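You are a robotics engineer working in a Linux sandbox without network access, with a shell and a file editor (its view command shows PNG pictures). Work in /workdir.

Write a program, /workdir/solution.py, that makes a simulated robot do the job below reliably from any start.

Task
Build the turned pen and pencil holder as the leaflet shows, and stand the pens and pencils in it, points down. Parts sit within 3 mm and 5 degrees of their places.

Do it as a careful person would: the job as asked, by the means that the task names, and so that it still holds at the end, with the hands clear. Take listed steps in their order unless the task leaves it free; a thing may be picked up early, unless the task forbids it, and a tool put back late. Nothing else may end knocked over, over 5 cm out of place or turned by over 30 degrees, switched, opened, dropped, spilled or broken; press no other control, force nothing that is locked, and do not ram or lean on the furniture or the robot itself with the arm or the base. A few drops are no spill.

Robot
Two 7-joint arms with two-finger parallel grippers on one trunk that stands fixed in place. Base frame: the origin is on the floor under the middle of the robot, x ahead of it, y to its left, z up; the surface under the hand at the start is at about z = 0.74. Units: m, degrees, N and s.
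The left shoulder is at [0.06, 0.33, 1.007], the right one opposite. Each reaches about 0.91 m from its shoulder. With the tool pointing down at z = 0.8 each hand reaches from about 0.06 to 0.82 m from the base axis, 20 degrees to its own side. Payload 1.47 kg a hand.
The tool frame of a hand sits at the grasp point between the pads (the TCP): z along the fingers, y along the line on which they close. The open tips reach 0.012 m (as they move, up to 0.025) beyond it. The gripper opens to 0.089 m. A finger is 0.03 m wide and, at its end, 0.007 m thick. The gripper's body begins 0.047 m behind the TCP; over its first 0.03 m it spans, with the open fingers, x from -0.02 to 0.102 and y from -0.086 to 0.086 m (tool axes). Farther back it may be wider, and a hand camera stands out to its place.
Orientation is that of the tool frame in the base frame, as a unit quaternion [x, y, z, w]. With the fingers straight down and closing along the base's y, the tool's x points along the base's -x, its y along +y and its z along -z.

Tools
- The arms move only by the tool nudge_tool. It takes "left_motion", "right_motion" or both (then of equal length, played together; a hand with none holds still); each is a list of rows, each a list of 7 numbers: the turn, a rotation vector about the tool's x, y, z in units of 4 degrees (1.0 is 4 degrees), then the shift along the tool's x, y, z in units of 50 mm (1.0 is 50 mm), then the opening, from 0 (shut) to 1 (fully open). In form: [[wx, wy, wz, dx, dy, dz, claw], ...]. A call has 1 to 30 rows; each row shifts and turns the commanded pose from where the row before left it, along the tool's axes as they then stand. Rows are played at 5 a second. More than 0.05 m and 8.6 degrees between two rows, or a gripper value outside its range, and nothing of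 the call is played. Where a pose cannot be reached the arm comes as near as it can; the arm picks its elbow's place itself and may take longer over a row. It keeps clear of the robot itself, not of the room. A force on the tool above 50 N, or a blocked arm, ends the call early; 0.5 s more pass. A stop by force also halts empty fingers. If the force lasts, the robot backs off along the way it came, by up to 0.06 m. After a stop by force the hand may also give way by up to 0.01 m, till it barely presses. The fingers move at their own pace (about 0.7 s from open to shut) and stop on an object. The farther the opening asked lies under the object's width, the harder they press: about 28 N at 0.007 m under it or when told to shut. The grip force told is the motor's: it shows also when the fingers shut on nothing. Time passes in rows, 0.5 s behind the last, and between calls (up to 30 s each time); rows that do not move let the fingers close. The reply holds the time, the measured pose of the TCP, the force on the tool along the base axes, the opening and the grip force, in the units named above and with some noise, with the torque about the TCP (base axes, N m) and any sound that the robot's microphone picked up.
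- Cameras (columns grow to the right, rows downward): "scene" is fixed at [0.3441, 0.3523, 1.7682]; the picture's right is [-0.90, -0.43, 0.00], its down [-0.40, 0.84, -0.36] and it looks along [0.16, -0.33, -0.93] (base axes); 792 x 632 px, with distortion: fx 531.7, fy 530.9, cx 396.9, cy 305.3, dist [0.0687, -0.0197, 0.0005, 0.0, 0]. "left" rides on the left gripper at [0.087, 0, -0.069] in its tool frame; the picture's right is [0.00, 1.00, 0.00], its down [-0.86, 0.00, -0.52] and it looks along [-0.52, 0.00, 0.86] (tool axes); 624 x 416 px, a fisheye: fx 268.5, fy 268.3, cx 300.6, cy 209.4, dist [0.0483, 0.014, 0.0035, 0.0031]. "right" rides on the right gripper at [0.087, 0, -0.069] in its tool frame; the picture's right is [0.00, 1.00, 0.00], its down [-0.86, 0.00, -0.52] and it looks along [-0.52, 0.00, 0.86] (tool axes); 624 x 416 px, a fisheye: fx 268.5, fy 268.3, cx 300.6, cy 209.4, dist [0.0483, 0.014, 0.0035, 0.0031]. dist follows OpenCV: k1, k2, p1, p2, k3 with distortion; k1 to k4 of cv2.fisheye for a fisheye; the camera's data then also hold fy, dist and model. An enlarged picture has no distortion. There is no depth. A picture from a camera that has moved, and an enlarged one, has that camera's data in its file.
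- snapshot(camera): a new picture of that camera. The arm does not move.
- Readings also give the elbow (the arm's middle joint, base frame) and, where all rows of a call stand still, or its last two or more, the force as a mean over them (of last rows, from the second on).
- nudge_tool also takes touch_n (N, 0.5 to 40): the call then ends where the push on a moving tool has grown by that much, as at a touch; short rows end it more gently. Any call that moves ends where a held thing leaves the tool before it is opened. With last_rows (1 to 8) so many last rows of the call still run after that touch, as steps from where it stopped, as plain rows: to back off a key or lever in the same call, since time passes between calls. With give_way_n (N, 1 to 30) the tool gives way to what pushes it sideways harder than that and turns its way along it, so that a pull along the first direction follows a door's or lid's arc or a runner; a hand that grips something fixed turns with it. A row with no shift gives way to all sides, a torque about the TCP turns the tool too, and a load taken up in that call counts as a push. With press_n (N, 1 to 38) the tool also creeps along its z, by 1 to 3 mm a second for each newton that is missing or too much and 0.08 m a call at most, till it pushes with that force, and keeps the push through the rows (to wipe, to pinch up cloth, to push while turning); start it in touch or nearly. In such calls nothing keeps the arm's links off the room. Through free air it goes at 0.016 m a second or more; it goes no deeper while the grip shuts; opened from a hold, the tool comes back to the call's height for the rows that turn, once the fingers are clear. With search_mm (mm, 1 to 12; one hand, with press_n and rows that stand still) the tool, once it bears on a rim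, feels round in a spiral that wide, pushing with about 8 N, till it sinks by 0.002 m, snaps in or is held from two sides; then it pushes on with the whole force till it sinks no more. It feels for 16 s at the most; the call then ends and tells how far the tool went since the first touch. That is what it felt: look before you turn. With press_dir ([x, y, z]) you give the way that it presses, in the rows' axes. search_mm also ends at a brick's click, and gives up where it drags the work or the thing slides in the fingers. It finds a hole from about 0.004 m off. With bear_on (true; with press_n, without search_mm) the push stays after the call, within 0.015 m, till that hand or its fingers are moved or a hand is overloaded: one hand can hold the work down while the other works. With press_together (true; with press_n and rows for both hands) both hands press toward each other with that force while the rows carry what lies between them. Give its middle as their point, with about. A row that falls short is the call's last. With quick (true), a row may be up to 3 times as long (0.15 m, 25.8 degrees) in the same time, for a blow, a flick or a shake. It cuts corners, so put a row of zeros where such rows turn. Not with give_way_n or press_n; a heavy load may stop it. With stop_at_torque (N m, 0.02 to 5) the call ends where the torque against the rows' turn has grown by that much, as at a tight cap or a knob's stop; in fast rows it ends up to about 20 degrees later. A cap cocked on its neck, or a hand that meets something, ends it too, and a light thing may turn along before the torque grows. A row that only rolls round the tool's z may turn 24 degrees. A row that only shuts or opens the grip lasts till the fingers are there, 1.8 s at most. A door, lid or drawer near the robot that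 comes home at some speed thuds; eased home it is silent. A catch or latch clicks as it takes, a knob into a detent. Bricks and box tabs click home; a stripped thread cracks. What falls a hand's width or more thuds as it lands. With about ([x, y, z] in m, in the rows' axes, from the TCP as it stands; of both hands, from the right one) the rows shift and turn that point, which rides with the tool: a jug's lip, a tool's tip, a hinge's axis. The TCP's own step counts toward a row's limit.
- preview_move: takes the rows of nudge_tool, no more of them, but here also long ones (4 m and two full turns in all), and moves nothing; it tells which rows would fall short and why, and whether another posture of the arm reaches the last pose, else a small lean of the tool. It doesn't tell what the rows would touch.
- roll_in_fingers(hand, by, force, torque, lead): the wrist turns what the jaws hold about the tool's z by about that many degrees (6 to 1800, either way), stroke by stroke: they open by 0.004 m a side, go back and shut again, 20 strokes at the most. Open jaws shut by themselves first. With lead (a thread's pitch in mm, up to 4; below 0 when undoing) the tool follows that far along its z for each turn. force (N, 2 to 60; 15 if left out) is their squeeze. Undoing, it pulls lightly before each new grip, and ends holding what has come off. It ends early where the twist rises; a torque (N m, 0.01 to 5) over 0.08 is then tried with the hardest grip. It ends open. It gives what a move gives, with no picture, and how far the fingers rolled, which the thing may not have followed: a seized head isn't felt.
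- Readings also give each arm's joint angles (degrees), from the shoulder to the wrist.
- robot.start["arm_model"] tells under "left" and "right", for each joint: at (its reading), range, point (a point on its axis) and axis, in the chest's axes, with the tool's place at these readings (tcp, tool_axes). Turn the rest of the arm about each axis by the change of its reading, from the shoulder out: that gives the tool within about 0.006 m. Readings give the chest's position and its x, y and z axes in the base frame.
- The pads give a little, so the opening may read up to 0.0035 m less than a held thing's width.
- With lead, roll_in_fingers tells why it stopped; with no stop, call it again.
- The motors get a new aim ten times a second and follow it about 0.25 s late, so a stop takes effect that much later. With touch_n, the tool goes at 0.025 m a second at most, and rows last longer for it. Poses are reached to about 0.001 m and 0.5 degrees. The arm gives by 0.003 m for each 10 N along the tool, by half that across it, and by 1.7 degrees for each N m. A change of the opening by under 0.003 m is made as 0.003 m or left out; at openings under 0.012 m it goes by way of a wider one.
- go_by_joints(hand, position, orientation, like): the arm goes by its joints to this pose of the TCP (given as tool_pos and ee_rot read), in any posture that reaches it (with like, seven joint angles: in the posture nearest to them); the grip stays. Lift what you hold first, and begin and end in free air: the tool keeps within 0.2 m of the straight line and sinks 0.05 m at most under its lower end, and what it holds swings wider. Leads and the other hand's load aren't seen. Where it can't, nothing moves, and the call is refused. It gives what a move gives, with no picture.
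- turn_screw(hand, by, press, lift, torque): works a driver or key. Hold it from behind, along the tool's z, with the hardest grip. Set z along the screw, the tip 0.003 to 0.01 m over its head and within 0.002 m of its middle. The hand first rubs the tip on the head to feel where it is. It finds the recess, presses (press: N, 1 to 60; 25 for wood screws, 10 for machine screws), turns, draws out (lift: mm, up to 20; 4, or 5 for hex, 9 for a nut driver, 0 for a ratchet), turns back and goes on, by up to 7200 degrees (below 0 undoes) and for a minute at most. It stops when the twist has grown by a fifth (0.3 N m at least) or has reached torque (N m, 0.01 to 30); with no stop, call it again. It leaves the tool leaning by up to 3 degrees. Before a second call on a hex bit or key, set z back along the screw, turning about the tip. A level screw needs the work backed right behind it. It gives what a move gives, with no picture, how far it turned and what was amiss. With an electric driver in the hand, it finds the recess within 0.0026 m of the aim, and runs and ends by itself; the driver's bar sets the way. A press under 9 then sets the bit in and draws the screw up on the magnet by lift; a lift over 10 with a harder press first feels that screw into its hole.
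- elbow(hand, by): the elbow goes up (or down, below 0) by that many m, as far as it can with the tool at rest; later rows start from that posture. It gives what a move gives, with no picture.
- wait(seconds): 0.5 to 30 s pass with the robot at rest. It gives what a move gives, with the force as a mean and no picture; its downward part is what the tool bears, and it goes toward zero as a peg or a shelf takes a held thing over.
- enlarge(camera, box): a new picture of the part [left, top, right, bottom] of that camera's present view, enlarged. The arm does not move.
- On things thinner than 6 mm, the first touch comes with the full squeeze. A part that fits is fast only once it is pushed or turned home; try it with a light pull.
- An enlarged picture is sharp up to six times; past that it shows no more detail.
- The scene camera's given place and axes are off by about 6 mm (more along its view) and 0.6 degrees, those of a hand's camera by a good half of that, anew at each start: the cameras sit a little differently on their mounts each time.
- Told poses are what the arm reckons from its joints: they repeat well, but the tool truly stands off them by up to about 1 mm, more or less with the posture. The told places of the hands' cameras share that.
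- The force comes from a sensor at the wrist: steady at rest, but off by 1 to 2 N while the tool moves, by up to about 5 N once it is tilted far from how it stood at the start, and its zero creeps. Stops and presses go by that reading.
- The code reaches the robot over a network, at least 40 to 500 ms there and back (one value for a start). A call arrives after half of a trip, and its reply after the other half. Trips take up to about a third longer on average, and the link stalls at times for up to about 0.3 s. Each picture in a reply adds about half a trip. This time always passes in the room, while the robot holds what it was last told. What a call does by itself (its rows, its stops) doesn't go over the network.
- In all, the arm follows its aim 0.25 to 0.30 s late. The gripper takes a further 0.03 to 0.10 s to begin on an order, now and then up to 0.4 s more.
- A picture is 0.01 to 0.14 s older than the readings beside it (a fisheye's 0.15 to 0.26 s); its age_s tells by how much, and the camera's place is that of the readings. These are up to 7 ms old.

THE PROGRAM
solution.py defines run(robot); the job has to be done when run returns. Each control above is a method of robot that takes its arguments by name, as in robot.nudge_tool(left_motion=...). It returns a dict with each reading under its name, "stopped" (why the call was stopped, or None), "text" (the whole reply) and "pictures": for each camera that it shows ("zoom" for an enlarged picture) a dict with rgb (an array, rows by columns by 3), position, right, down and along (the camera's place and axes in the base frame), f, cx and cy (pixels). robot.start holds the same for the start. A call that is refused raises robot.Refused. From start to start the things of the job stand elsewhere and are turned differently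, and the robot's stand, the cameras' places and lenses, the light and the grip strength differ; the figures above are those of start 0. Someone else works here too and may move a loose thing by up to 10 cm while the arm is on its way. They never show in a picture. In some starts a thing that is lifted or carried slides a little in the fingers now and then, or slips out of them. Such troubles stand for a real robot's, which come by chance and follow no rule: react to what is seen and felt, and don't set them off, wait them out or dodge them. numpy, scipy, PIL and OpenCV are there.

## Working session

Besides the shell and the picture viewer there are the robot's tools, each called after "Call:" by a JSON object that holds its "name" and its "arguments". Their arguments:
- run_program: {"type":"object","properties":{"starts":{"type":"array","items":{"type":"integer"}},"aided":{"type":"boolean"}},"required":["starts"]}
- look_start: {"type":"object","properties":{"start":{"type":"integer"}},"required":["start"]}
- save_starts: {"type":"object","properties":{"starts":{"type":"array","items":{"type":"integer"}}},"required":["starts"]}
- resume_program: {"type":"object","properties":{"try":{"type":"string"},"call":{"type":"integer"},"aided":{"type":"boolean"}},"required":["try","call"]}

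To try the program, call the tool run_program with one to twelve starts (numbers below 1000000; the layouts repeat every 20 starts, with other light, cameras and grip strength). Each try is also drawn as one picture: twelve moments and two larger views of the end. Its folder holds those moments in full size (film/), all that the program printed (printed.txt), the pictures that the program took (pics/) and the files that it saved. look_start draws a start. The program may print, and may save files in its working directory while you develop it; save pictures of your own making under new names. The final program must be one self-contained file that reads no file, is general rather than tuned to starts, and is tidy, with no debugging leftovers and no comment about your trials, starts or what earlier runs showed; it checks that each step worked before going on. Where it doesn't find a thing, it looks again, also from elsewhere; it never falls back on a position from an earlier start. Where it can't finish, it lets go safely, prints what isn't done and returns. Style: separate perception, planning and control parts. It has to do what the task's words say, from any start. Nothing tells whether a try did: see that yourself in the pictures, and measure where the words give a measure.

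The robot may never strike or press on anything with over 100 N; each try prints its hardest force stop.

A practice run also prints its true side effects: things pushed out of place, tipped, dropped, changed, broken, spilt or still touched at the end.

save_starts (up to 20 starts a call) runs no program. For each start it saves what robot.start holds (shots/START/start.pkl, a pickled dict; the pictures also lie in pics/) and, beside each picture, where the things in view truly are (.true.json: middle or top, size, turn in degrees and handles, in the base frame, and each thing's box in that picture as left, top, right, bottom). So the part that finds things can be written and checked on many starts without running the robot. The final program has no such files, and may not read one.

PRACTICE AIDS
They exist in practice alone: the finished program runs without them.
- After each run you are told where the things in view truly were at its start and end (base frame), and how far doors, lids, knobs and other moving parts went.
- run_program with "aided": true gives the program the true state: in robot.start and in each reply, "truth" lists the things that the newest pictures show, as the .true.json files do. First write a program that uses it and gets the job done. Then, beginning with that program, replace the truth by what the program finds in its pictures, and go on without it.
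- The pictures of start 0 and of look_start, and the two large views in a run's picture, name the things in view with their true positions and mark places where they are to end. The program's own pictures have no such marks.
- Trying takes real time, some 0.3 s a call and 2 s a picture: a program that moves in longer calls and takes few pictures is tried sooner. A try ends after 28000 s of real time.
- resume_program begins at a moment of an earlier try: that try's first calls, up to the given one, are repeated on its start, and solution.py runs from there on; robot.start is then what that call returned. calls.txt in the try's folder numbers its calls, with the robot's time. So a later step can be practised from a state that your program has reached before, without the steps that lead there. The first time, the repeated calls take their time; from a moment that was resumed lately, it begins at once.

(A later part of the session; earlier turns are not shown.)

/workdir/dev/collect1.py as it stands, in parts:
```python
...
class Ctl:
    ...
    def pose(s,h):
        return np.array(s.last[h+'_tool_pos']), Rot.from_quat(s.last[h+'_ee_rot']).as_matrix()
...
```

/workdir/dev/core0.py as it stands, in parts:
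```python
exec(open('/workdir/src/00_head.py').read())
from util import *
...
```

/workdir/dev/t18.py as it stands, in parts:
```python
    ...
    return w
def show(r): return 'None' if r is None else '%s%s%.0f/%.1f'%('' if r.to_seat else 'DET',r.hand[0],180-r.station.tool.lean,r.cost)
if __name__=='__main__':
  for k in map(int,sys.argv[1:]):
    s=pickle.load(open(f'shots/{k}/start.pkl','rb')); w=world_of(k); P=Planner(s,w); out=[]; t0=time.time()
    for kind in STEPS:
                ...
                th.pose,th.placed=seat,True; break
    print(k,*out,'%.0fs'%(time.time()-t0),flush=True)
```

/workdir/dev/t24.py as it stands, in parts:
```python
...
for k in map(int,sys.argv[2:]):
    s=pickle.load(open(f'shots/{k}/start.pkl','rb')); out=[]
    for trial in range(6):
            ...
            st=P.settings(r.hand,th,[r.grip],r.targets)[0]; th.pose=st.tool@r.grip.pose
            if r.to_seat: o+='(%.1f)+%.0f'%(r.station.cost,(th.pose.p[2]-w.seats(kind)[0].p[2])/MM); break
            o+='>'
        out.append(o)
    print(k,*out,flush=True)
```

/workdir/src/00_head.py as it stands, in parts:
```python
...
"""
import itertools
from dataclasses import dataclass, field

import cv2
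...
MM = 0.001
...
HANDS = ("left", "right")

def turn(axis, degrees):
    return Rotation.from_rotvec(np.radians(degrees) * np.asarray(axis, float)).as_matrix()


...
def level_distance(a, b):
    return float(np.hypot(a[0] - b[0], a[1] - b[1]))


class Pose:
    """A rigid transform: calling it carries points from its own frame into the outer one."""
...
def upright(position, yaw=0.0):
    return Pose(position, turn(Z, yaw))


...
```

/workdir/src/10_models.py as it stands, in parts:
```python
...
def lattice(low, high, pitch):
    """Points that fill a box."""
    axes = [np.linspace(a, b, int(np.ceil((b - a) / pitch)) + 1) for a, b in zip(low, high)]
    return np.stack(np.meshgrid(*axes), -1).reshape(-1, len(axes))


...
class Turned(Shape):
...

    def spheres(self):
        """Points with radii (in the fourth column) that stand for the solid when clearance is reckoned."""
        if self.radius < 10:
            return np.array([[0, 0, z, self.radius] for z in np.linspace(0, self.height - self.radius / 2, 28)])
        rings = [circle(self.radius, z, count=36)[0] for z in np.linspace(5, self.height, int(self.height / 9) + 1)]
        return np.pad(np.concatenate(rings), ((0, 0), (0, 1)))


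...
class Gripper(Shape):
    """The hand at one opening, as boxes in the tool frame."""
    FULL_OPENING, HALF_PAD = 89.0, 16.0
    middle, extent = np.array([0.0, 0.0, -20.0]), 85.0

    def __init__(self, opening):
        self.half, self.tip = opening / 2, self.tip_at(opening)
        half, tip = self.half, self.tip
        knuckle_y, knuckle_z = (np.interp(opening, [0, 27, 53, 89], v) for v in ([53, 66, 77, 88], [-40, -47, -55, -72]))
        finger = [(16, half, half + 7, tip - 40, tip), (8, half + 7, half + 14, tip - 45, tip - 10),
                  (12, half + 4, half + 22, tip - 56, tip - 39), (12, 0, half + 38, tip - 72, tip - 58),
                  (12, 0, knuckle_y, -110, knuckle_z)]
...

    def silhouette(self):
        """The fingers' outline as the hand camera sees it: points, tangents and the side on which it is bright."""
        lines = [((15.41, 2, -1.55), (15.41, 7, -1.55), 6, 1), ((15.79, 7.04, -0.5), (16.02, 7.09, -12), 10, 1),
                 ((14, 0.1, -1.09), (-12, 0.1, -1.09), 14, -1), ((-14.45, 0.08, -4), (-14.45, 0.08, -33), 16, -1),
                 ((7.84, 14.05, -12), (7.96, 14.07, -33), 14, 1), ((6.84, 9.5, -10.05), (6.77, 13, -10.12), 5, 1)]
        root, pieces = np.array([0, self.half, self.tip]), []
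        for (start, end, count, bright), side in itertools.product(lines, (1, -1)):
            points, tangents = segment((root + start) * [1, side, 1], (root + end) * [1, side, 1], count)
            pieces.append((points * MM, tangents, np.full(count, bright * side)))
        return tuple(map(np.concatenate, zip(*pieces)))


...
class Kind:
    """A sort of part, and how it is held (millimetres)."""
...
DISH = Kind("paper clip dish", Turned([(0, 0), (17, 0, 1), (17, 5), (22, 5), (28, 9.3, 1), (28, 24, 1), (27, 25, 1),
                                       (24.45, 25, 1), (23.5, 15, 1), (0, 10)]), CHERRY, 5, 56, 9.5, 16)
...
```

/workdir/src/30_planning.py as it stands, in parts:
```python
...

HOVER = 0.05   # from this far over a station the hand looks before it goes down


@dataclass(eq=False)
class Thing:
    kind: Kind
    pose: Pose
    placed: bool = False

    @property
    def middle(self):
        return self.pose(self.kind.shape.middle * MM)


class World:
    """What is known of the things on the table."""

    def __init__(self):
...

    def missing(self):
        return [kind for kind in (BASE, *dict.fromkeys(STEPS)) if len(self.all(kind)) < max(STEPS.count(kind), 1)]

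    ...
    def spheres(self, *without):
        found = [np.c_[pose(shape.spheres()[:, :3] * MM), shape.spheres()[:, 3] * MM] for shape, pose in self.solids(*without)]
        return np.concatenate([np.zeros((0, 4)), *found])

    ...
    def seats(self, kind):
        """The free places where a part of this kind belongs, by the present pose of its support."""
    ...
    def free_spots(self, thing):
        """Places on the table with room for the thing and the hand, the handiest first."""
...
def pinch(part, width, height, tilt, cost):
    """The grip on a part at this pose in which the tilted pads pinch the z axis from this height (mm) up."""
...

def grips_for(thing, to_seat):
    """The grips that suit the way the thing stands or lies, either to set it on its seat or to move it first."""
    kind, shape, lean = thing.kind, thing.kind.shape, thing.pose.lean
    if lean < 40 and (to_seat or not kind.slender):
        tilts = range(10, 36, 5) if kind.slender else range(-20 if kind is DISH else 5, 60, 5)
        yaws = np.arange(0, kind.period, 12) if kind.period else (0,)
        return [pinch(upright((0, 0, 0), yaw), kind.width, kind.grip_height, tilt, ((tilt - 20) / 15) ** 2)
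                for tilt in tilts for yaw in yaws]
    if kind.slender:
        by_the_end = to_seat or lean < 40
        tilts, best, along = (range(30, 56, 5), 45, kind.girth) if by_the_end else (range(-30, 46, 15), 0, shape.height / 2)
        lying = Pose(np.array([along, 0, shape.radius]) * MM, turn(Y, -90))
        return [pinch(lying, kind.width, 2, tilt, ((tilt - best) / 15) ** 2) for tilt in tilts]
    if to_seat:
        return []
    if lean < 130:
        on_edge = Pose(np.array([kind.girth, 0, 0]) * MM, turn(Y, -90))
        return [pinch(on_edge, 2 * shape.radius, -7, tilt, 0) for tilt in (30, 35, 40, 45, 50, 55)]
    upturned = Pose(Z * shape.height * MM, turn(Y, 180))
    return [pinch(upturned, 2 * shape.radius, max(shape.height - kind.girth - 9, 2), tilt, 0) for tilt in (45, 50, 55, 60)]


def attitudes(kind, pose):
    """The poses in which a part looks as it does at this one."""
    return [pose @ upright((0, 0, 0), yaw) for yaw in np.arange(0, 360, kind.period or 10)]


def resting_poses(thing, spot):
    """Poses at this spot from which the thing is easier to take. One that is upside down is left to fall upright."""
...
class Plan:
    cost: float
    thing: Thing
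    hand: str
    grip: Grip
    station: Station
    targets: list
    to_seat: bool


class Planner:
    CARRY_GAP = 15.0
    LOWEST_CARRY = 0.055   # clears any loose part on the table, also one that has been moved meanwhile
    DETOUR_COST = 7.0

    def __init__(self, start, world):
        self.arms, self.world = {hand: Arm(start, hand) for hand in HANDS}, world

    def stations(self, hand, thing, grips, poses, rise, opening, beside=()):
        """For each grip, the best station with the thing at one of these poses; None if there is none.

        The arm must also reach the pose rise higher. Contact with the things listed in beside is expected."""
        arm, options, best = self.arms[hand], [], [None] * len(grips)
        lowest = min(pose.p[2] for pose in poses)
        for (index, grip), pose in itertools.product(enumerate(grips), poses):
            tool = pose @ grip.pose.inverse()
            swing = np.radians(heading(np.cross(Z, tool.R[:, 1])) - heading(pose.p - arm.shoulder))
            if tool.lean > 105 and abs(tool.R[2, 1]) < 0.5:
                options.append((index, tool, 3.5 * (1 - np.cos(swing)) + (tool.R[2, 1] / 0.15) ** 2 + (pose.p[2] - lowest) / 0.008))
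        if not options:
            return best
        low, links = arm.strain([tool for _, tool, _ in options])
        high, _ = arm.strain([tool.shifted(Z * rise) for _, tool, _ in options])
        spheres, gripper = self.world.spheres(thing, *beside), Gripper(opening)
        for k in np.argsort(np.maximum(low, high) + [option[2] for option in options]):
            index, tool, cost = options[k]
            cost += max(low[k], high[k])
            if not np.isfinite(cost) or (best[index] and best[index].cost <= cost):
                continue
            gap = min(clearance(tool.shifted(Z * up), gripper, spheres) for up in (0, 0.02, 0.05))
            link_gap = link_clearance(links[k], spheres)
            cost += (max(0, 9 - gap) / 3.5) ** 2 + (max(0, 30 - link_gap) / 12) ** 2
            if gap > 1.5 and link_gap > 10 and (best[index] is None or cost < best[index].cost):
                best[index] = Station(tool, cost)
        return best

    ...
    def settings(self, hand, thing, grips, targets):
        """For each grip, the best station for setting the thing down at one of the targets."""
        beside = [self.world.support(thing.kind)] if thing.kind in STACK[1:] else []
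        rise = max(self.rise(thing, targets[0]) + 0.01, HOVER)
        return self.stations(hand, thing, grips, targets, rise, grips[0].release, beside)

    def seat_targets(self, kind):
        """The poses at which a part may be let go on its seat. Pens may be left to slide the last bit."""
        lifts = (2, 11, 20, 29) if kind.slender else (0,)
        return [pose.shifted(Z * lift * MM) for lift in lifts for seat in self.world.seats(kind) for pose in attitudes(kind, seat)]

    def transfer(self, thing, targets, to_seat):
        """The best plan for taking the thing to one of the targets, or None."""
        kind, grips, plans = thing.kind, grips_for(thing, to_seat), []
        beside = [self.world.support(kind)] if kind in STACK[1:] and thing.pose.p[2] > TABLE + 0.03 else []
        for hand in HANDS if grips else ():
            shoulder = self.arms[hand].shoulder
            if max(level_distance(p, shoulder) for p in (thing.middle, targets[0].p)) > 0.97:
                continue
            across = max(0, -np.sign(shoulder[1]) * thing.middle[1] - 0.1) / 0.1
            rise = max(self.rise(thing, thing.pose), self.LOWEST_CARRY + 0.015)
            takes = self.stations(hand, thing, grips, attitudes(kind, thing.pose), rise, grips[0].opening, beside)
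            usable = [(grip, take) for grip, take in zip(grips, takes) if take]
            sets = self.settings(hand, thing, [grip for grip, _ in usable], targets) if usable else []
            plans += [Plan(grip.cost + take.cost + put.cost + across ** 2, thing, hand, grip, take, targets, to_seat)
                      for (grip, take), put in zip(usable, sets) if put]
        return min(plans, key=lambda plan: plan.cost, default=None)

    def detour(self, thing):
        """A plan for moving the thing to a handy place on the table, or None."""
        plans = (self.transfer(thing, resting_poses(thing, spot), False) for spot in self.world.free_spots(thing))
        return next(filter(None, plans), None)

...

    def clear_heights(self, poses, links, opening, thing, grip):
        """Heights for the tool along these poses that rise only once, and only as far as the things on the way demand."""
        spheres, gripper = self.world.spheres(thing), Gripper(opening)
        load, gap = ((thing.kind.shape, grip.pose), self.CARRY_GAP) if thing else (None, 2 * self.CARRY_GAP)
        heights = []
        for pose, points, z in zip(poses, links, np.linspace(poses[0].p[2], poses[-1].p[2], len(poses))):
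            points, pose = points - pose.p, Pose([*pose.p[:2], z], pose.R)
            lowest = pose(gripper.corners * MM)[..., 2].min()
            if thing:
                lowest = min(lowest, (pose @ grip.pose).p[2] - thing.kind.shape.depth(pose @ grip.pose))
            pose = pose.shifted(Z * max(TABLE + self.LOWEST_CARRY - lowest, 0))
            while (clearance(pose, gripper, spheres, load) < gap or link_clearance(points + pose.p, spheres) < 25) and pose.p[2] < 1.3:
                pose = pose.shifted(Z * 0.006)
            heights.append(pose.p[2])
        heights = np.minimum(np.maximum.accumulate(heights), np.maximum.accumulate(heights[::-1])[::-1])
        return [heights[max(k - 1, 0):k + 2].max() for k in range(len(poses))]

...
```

```bash
cd /workdir && python3 - <<'E'
p='src/30_planning.py'; s=open(p).read()
def rep(a,b):
    global s
    assert s.count(a)==1,(s.count(a),a); s=s.replace(a,b)
a=s.index("def grips_for("); b=s.index("def attitudes(")
s=s[:a]+'''def standing_grips(kind):
    tilts = range(10, 36, 5) if kind.slender else range(-20 if kind is DISH else 5, 60, 5)
    yaws = np.arange(0, kind.period, 12) if kind.period else (0,)
    return [pinch(upright((0, 0, 0), yaw), kind.width, kind.grip_height, tilt, ((tilt - 20) / 15) ** 2) for tilt in tilts for yaw in yaws]


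def lying_grips(kind, places, tilts):
    """Grips on a lying pen at these distances (mm) from its point, the camera toward either end."""
    return [pinch(upright((0, 0, 0), yaw) @ Pose(np.array([place, 0, kind.shape.radius]) * MM, turn(Y, -90)), kind.width, 2, tilt,
                  (tilt / 20) ** 2 + ((place - places[0]) / 25) ** 2) for place in places for tilt in tilts for yaw in (0, 180)]


def moving_grips(thing):
    """Grips with which a thing can be brought to one of its resting poses."""
    kind, shape = thing.kind, thing.kind.shape
    if kind.slender:
        return lying_grips(kind, (kind.girth,), (35, 45, 55)) if thing.stands else lying_grips(kind, (75, 25, 50, 105, 130), (-20, 0, 20, 40))
    if thing.stands:
        return standing_grips(kind)
    if thing.pose.lean < 130:
        part, height = Pose(X * kind.girth * MM, turn(Y, -90)), -7
    else:
        part, height = Pose(Z * shape.height * MM, turn(Y, 180)), max(shape.height - kind.girth - 9, 2)
    return [pinch(part, 2 * shape.radius, height, tilt, 0) for tilt in range(30, 61, 5)]


'''+s[b:]
rep('''    @property
    def middle(self):
        return self.pose(self.kind.shape.middle * MM)
''','''    @property
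    def middle(self):
        return self.pose(self.kind.shape.middle * MM)

    @property
    def stands(self):
        return self.pose.lean < 40
''')
rep('''    targets: list
    to_seat: bool
''','''    targets: list
    purpose: str   # SEAT, MOVE or HAND_OVER
''')
rep('''goes down


@dataclass(eq=False)''','''goes down
SEAT, MOVE, HAND_OVER = "seat", "move", "hand over"


@dataclass(eq=False)''')
rep("tool.lean > 105 and","tool.lean > 80 and")
rep('''    def transfer(self, thing, targets, to_seat):
        """The best plan for taking the thing to one of the targets, or None."""
        kind, grips, plans = thing.kind, grips_for(thing, to_seat), []
''','''    def transfer(self, thing, grips, targets, purpose, hands=HANDS):
        """The best plan for taking the thing to one of the targets, or None."""
        kind, plans = thing.kind, []
''')
rep("for hand in HANDS if grips else ():","for hand in hands:")
rep("take, targets, to_seat)","take, targets, purpose)")
a=s.index("    def detour(self, thing):"); b=s.index("    def clear_heights")
s=s[:a]+'''    def direct(self, thing, hands=HANDS):
        """A plan for taking a standing thing to its seat, or None."""
        return self.transfer(thing, standing_grips(thing.kind), self.seat_targets(thing.kind), SEAT, hands) if thing.stands else None

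    def detour(self, thing):
        """A plan for moving the thing to a handy place on the table, or None."""
        plans = (self.transfer(thing, moving_grips(thing), resting_poses(thing, spot), MOVE) for spot in self.world.free_spots(thing))
        return next(filter(None, plans), None)

    def take_over(self, thing, giver, tool):
        """A plan for the other hand to take a pen from the giver's, which is at this pose, to its seat; or None."""
        with self.world.supposing(self.world.things + [Thing(HAND, tool)]):
            return self.direct(thing, [other_hand(giver)])

    def hand_over(self, thing):
        """A plan for picking up a fallen pen and holding it upright for the other hand, or None."""
        kind, grips = thing.kind, lying_grips(thing.kind, (50, 30, 75), (-20, 0, 20, 40))
        for spot in self.world.free_spots(thing):
            targets, chains = attitudes(kind, upright(spot + Z * self.HAND_OVER_HEIGHT)), []
            for plan in filter(None, (self.transfer(thing, grips, targets, HAND_OVER, [hand]) for hand in HANDS)):
                held, tool = Thing(kind, targets[0]), self.settings(plan.hand, thing, [plan.grip], targets)[0].tool
                with self.world.supposing([held if t is thing else t for t in self.world.things]):
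                    onward = self.take_over(held, plan.hand, tool)
                chains += [(plan.cost + onward.cost, plan)] if onward else []
            if chains:
                return min(chains, key=lambda chain: chain[0])[1]
        return None

    def plan(self, thing):
        """The next move that brings the thing toward its seat, or None."""
        if thing.kind.slender and not thing.stands:
            return self.hand_over(thing) or self.detour(thing)
        direct = self.direct(thing)
        if direct and (direct.cost < self.DETOUR_COST or thing.kind.slender):
            return direct
        detour = self.detour(thing)
        if not (direct and detour):
            return direct or detour
        moved = Thing(thing.kind, detour.targets[0])
        with self.world.supposing([moved if t is thing else t for t in self.world.things]):
            onward = self.direct(moved)
        return detour if onward and detour.cost + onward.cost + 3 < direct.cost else direct

    def make_way(self, thing):
        """A plan for laying aside one of the standing pens that keep the arm from the thing; None if that doesn't help."""
        pens = [t for t in self.world.things if t.kind.slender and t.stands and not t.placed and t is not thing]
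        pens.sort(key=lambda pen: level_distance(pen.middle, thing.middle))
        for count in range(1, len(pens) + 1):
            with self.world.supposing([t for t in self.world.things if t not in pens[:count]]):
                helps = self.plan(thing)
            if helps:
                return next(filter(None, map(self.detour, pens[:count])), None)
        return None

'''+s[b:]
rep('''    DETOUR_COST = 7.0
''','''    HAND_OVER_HEIGHT = 0.15
    DETOUR_COST = 7.0
''')
rep('''    def missing(self):''','''    @contextmanager
    def supposing(self, things):
        """Lets plans be made as if these things were there."""
        real, self.things = self.things, things
        try:
            yield
        finally:
            self.things = real

    def missing(self):''')
open(p,'w').write(s)
p='src/00_head.py'; s=open(p).read()
rep("import itertools\nfrom dataclasses import dataclass, field","import itertools\nfrom contextlib import contextmanager\nfrom dataclasses import dataclass, replace")
rep('''def turn(axis''','''def other_hand(hand):
    return HANDS[hand == HANDS[0]]


def turn(axis''')
open(p,'w').write(s)
p='src/10_models.py'; s=open(p).read()
rep('''    def silhouette(self):''','''    def spheres(self):
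        points = np.concatenate([lattice(centre - half, centre + half, 20) for centre, half in zip(self.centres, self.halves)])
        return np.pad(points, ((0, 0), (0, 1)), constant_values=self.BERTH)

    def silhouette(self):''')
rep("    FULL_OPENING, HALF_PAD = 89.0, 16.0\n","    FULL_OPENING, HALF_PAD, BERTH = 89.0, 16.0, 12.0\n")
s+='HAND = Kind("other hand", Gripper(20), None)\n'
open(p,'w').write(s)
p='dev/t18.py'; s=open(p).read()
rep("'' if r.to_seat else 'DET'","'' if r.purpose==SEAT else r.purpose[:4].upper()")
rep("            if r.to_seat:","            if r.purpose==HAND_OVER:\n                r=P.take_over(th,r.hand,st.tool); out[-1]+='>'+show(r); th.pose=P.settings(r.hand,th,[r.grip],r.targets)[0].tool@r.grip.pose\n            if r.purpose==SEAT:")
open(p,'w').write(s)
p='dev/t24.py'; s=open(p).read()
rep("            if r.to_seat: o+='(%.1f)+%.0f'%(r.station.cost,(th.pose.p[2]-w.seats(kind)[0].p[2])/MM); break","            if r.purpose==HAND_OVER: o+='(%.1f,%.0f)>'%(r.station.cost,st.tool.lean)+show(P.take_over(th,r.hand,st.tool)); break")
rep("print(k,*out,flush=True)","print(k,*out,'%.0fs'%(time.time()-t0),flush=True)")
rep("; out=[]","; out=[]; t0=time.time()")
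open(p,'w').write(s)
E
python3 dev/build.py; (python3 dev/t24.py 0 0 1 2 3 4 > dev/o1.txt 2>&1 & python3 dev/t24.py 1 8 9 12 14 18 > dev/o2.txt 2>&1; wait); cat dev/o1.txt dev/o2.txt
```

```text
0 HANDr0/4.5(2.8,90)>l25/0.6 HANDr0/3.1(0.4,90)>l20/1.9 HANDl0/1.4(1.0,90)>r20/1.3 HANDr10/6.4(5.4,90)>l15/1.9 HANDr22/10.9(6.2,110)>l20/1.7 HANDr20/10.9(9.4,90)>l20/0.0 30s
1 HANDl22/6.4(3.0,110)>r15/0.5 HANDr0/3.3(0.9,90)>l25/1.6 HANDr0/0.7(0.2,90)>l25/1.6 HANDl22/8.1(3.6,110)>r20/1.2 HANDr0/1.7(0.2,90)>l25/1.6 HANDl0/2.1(0.3,90)>r15/0.1 31s
2 HANDr20/6.9(1.2,110)>l15/0.4 HANDl22/4.1(3.1,110)>r35/4.0 HANDr0/2.2(1.4,90)>l15/1.5 HANDl10/5.8(5.0,90)>r20/2.5 HANDr0/6.7(2.1,90)>l20/1.6 HANDr0/0.9(0.2,90)>l15/0.2 32s
3 HANDr0/1.6(0.1,90)>l25/0.5 HANDr10/6.1(4.6,90)>l25/1.6 HANDr0/3.3(1.0,90)>l20/1.9 None HANDr0/3.6(0.9,90)>l25/1.7 HANDr0/5.0(2.7,90)>l20/0.0 39s
4 HANDr22/8.5(7.0,110)>l15/3.6 HANDl20/13.0(10.6,90)>r20/1.3 HANDr0/1.1(0.0,90)>l25/1.4 HANDr10/4.0(2.9,90)>l25/1.3 HANDr0/1.1(0.0,90)>l20/1.3 HANDl0/2.2(0.2,90)>r20/0.0 21s
8 HANDr0/1.8(0.0,90)>l15/1.1 HANDr0/5.1(4.0,90)>l20/2.3 HANDr22/12.6(10.1,110)>l20/2.5 HANDr0/3.6(1.1,90)>l20/1.6 HANDr20/6.7(5.1,110)>l20/2.0 HANDr0/4.6(3.6,90)>l20/0.0 22s
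9 HANDr0/2.5(0.0,90)>l25/0.4 HANDl0/4.6(3.6,90)>r10/2.4 MOVEr22/19.4>HANDr0/2.1(1.7,90)>l20/1.7 HANDr20/1.8(0.8,110)>l30/2.2 HANDr20/13.9(13.5,90)>l25/1.5 MOVEr28/17.0>HANDl0/7.2(2.8,90)>r20/2.8 79s
12 HANDl20/3.1(0.4,110)>r20/1.4 HANDl0/4.1(2.1,90)>r25/3.4 HANDr20/5.7(0.1,110)>l20/1.3 HANDr0/3.3(1.9,90)>l20/1.2 HANDr0/4.8(0.1,90)>l20/1.2 HANDl0/1.3(0.2,90)>r20/1.3 27s
14 HANDr0/2.4(0.2,90)>l20/0.1 MOVEr20/8.2>HANDr0/3.6(1.9,90)>l20/1.6 HANDr0/5.9(3.5,90)>l25/1.3 HANDr20/3.3(0.9,110)>l20/1.6 HANDr0/2.1(0.5,90)>l20/1.6 HANDr0/2.9(1.1,90)>l20/0.0 30s
18 HANDl0/1.5(0.7,90)>r20/0.0 HANDl0/3.7(0.0,90)>r20/1.7 HANDl22/8.8(7.7,110)>r25/2.6 HANDr0/2.9(2.2,90)>l25/3.8 HANDr10/11.2(6.1,90)>l20/1.2 HANDl20/7.0(0.8,110)>r20/0.0 42s
```

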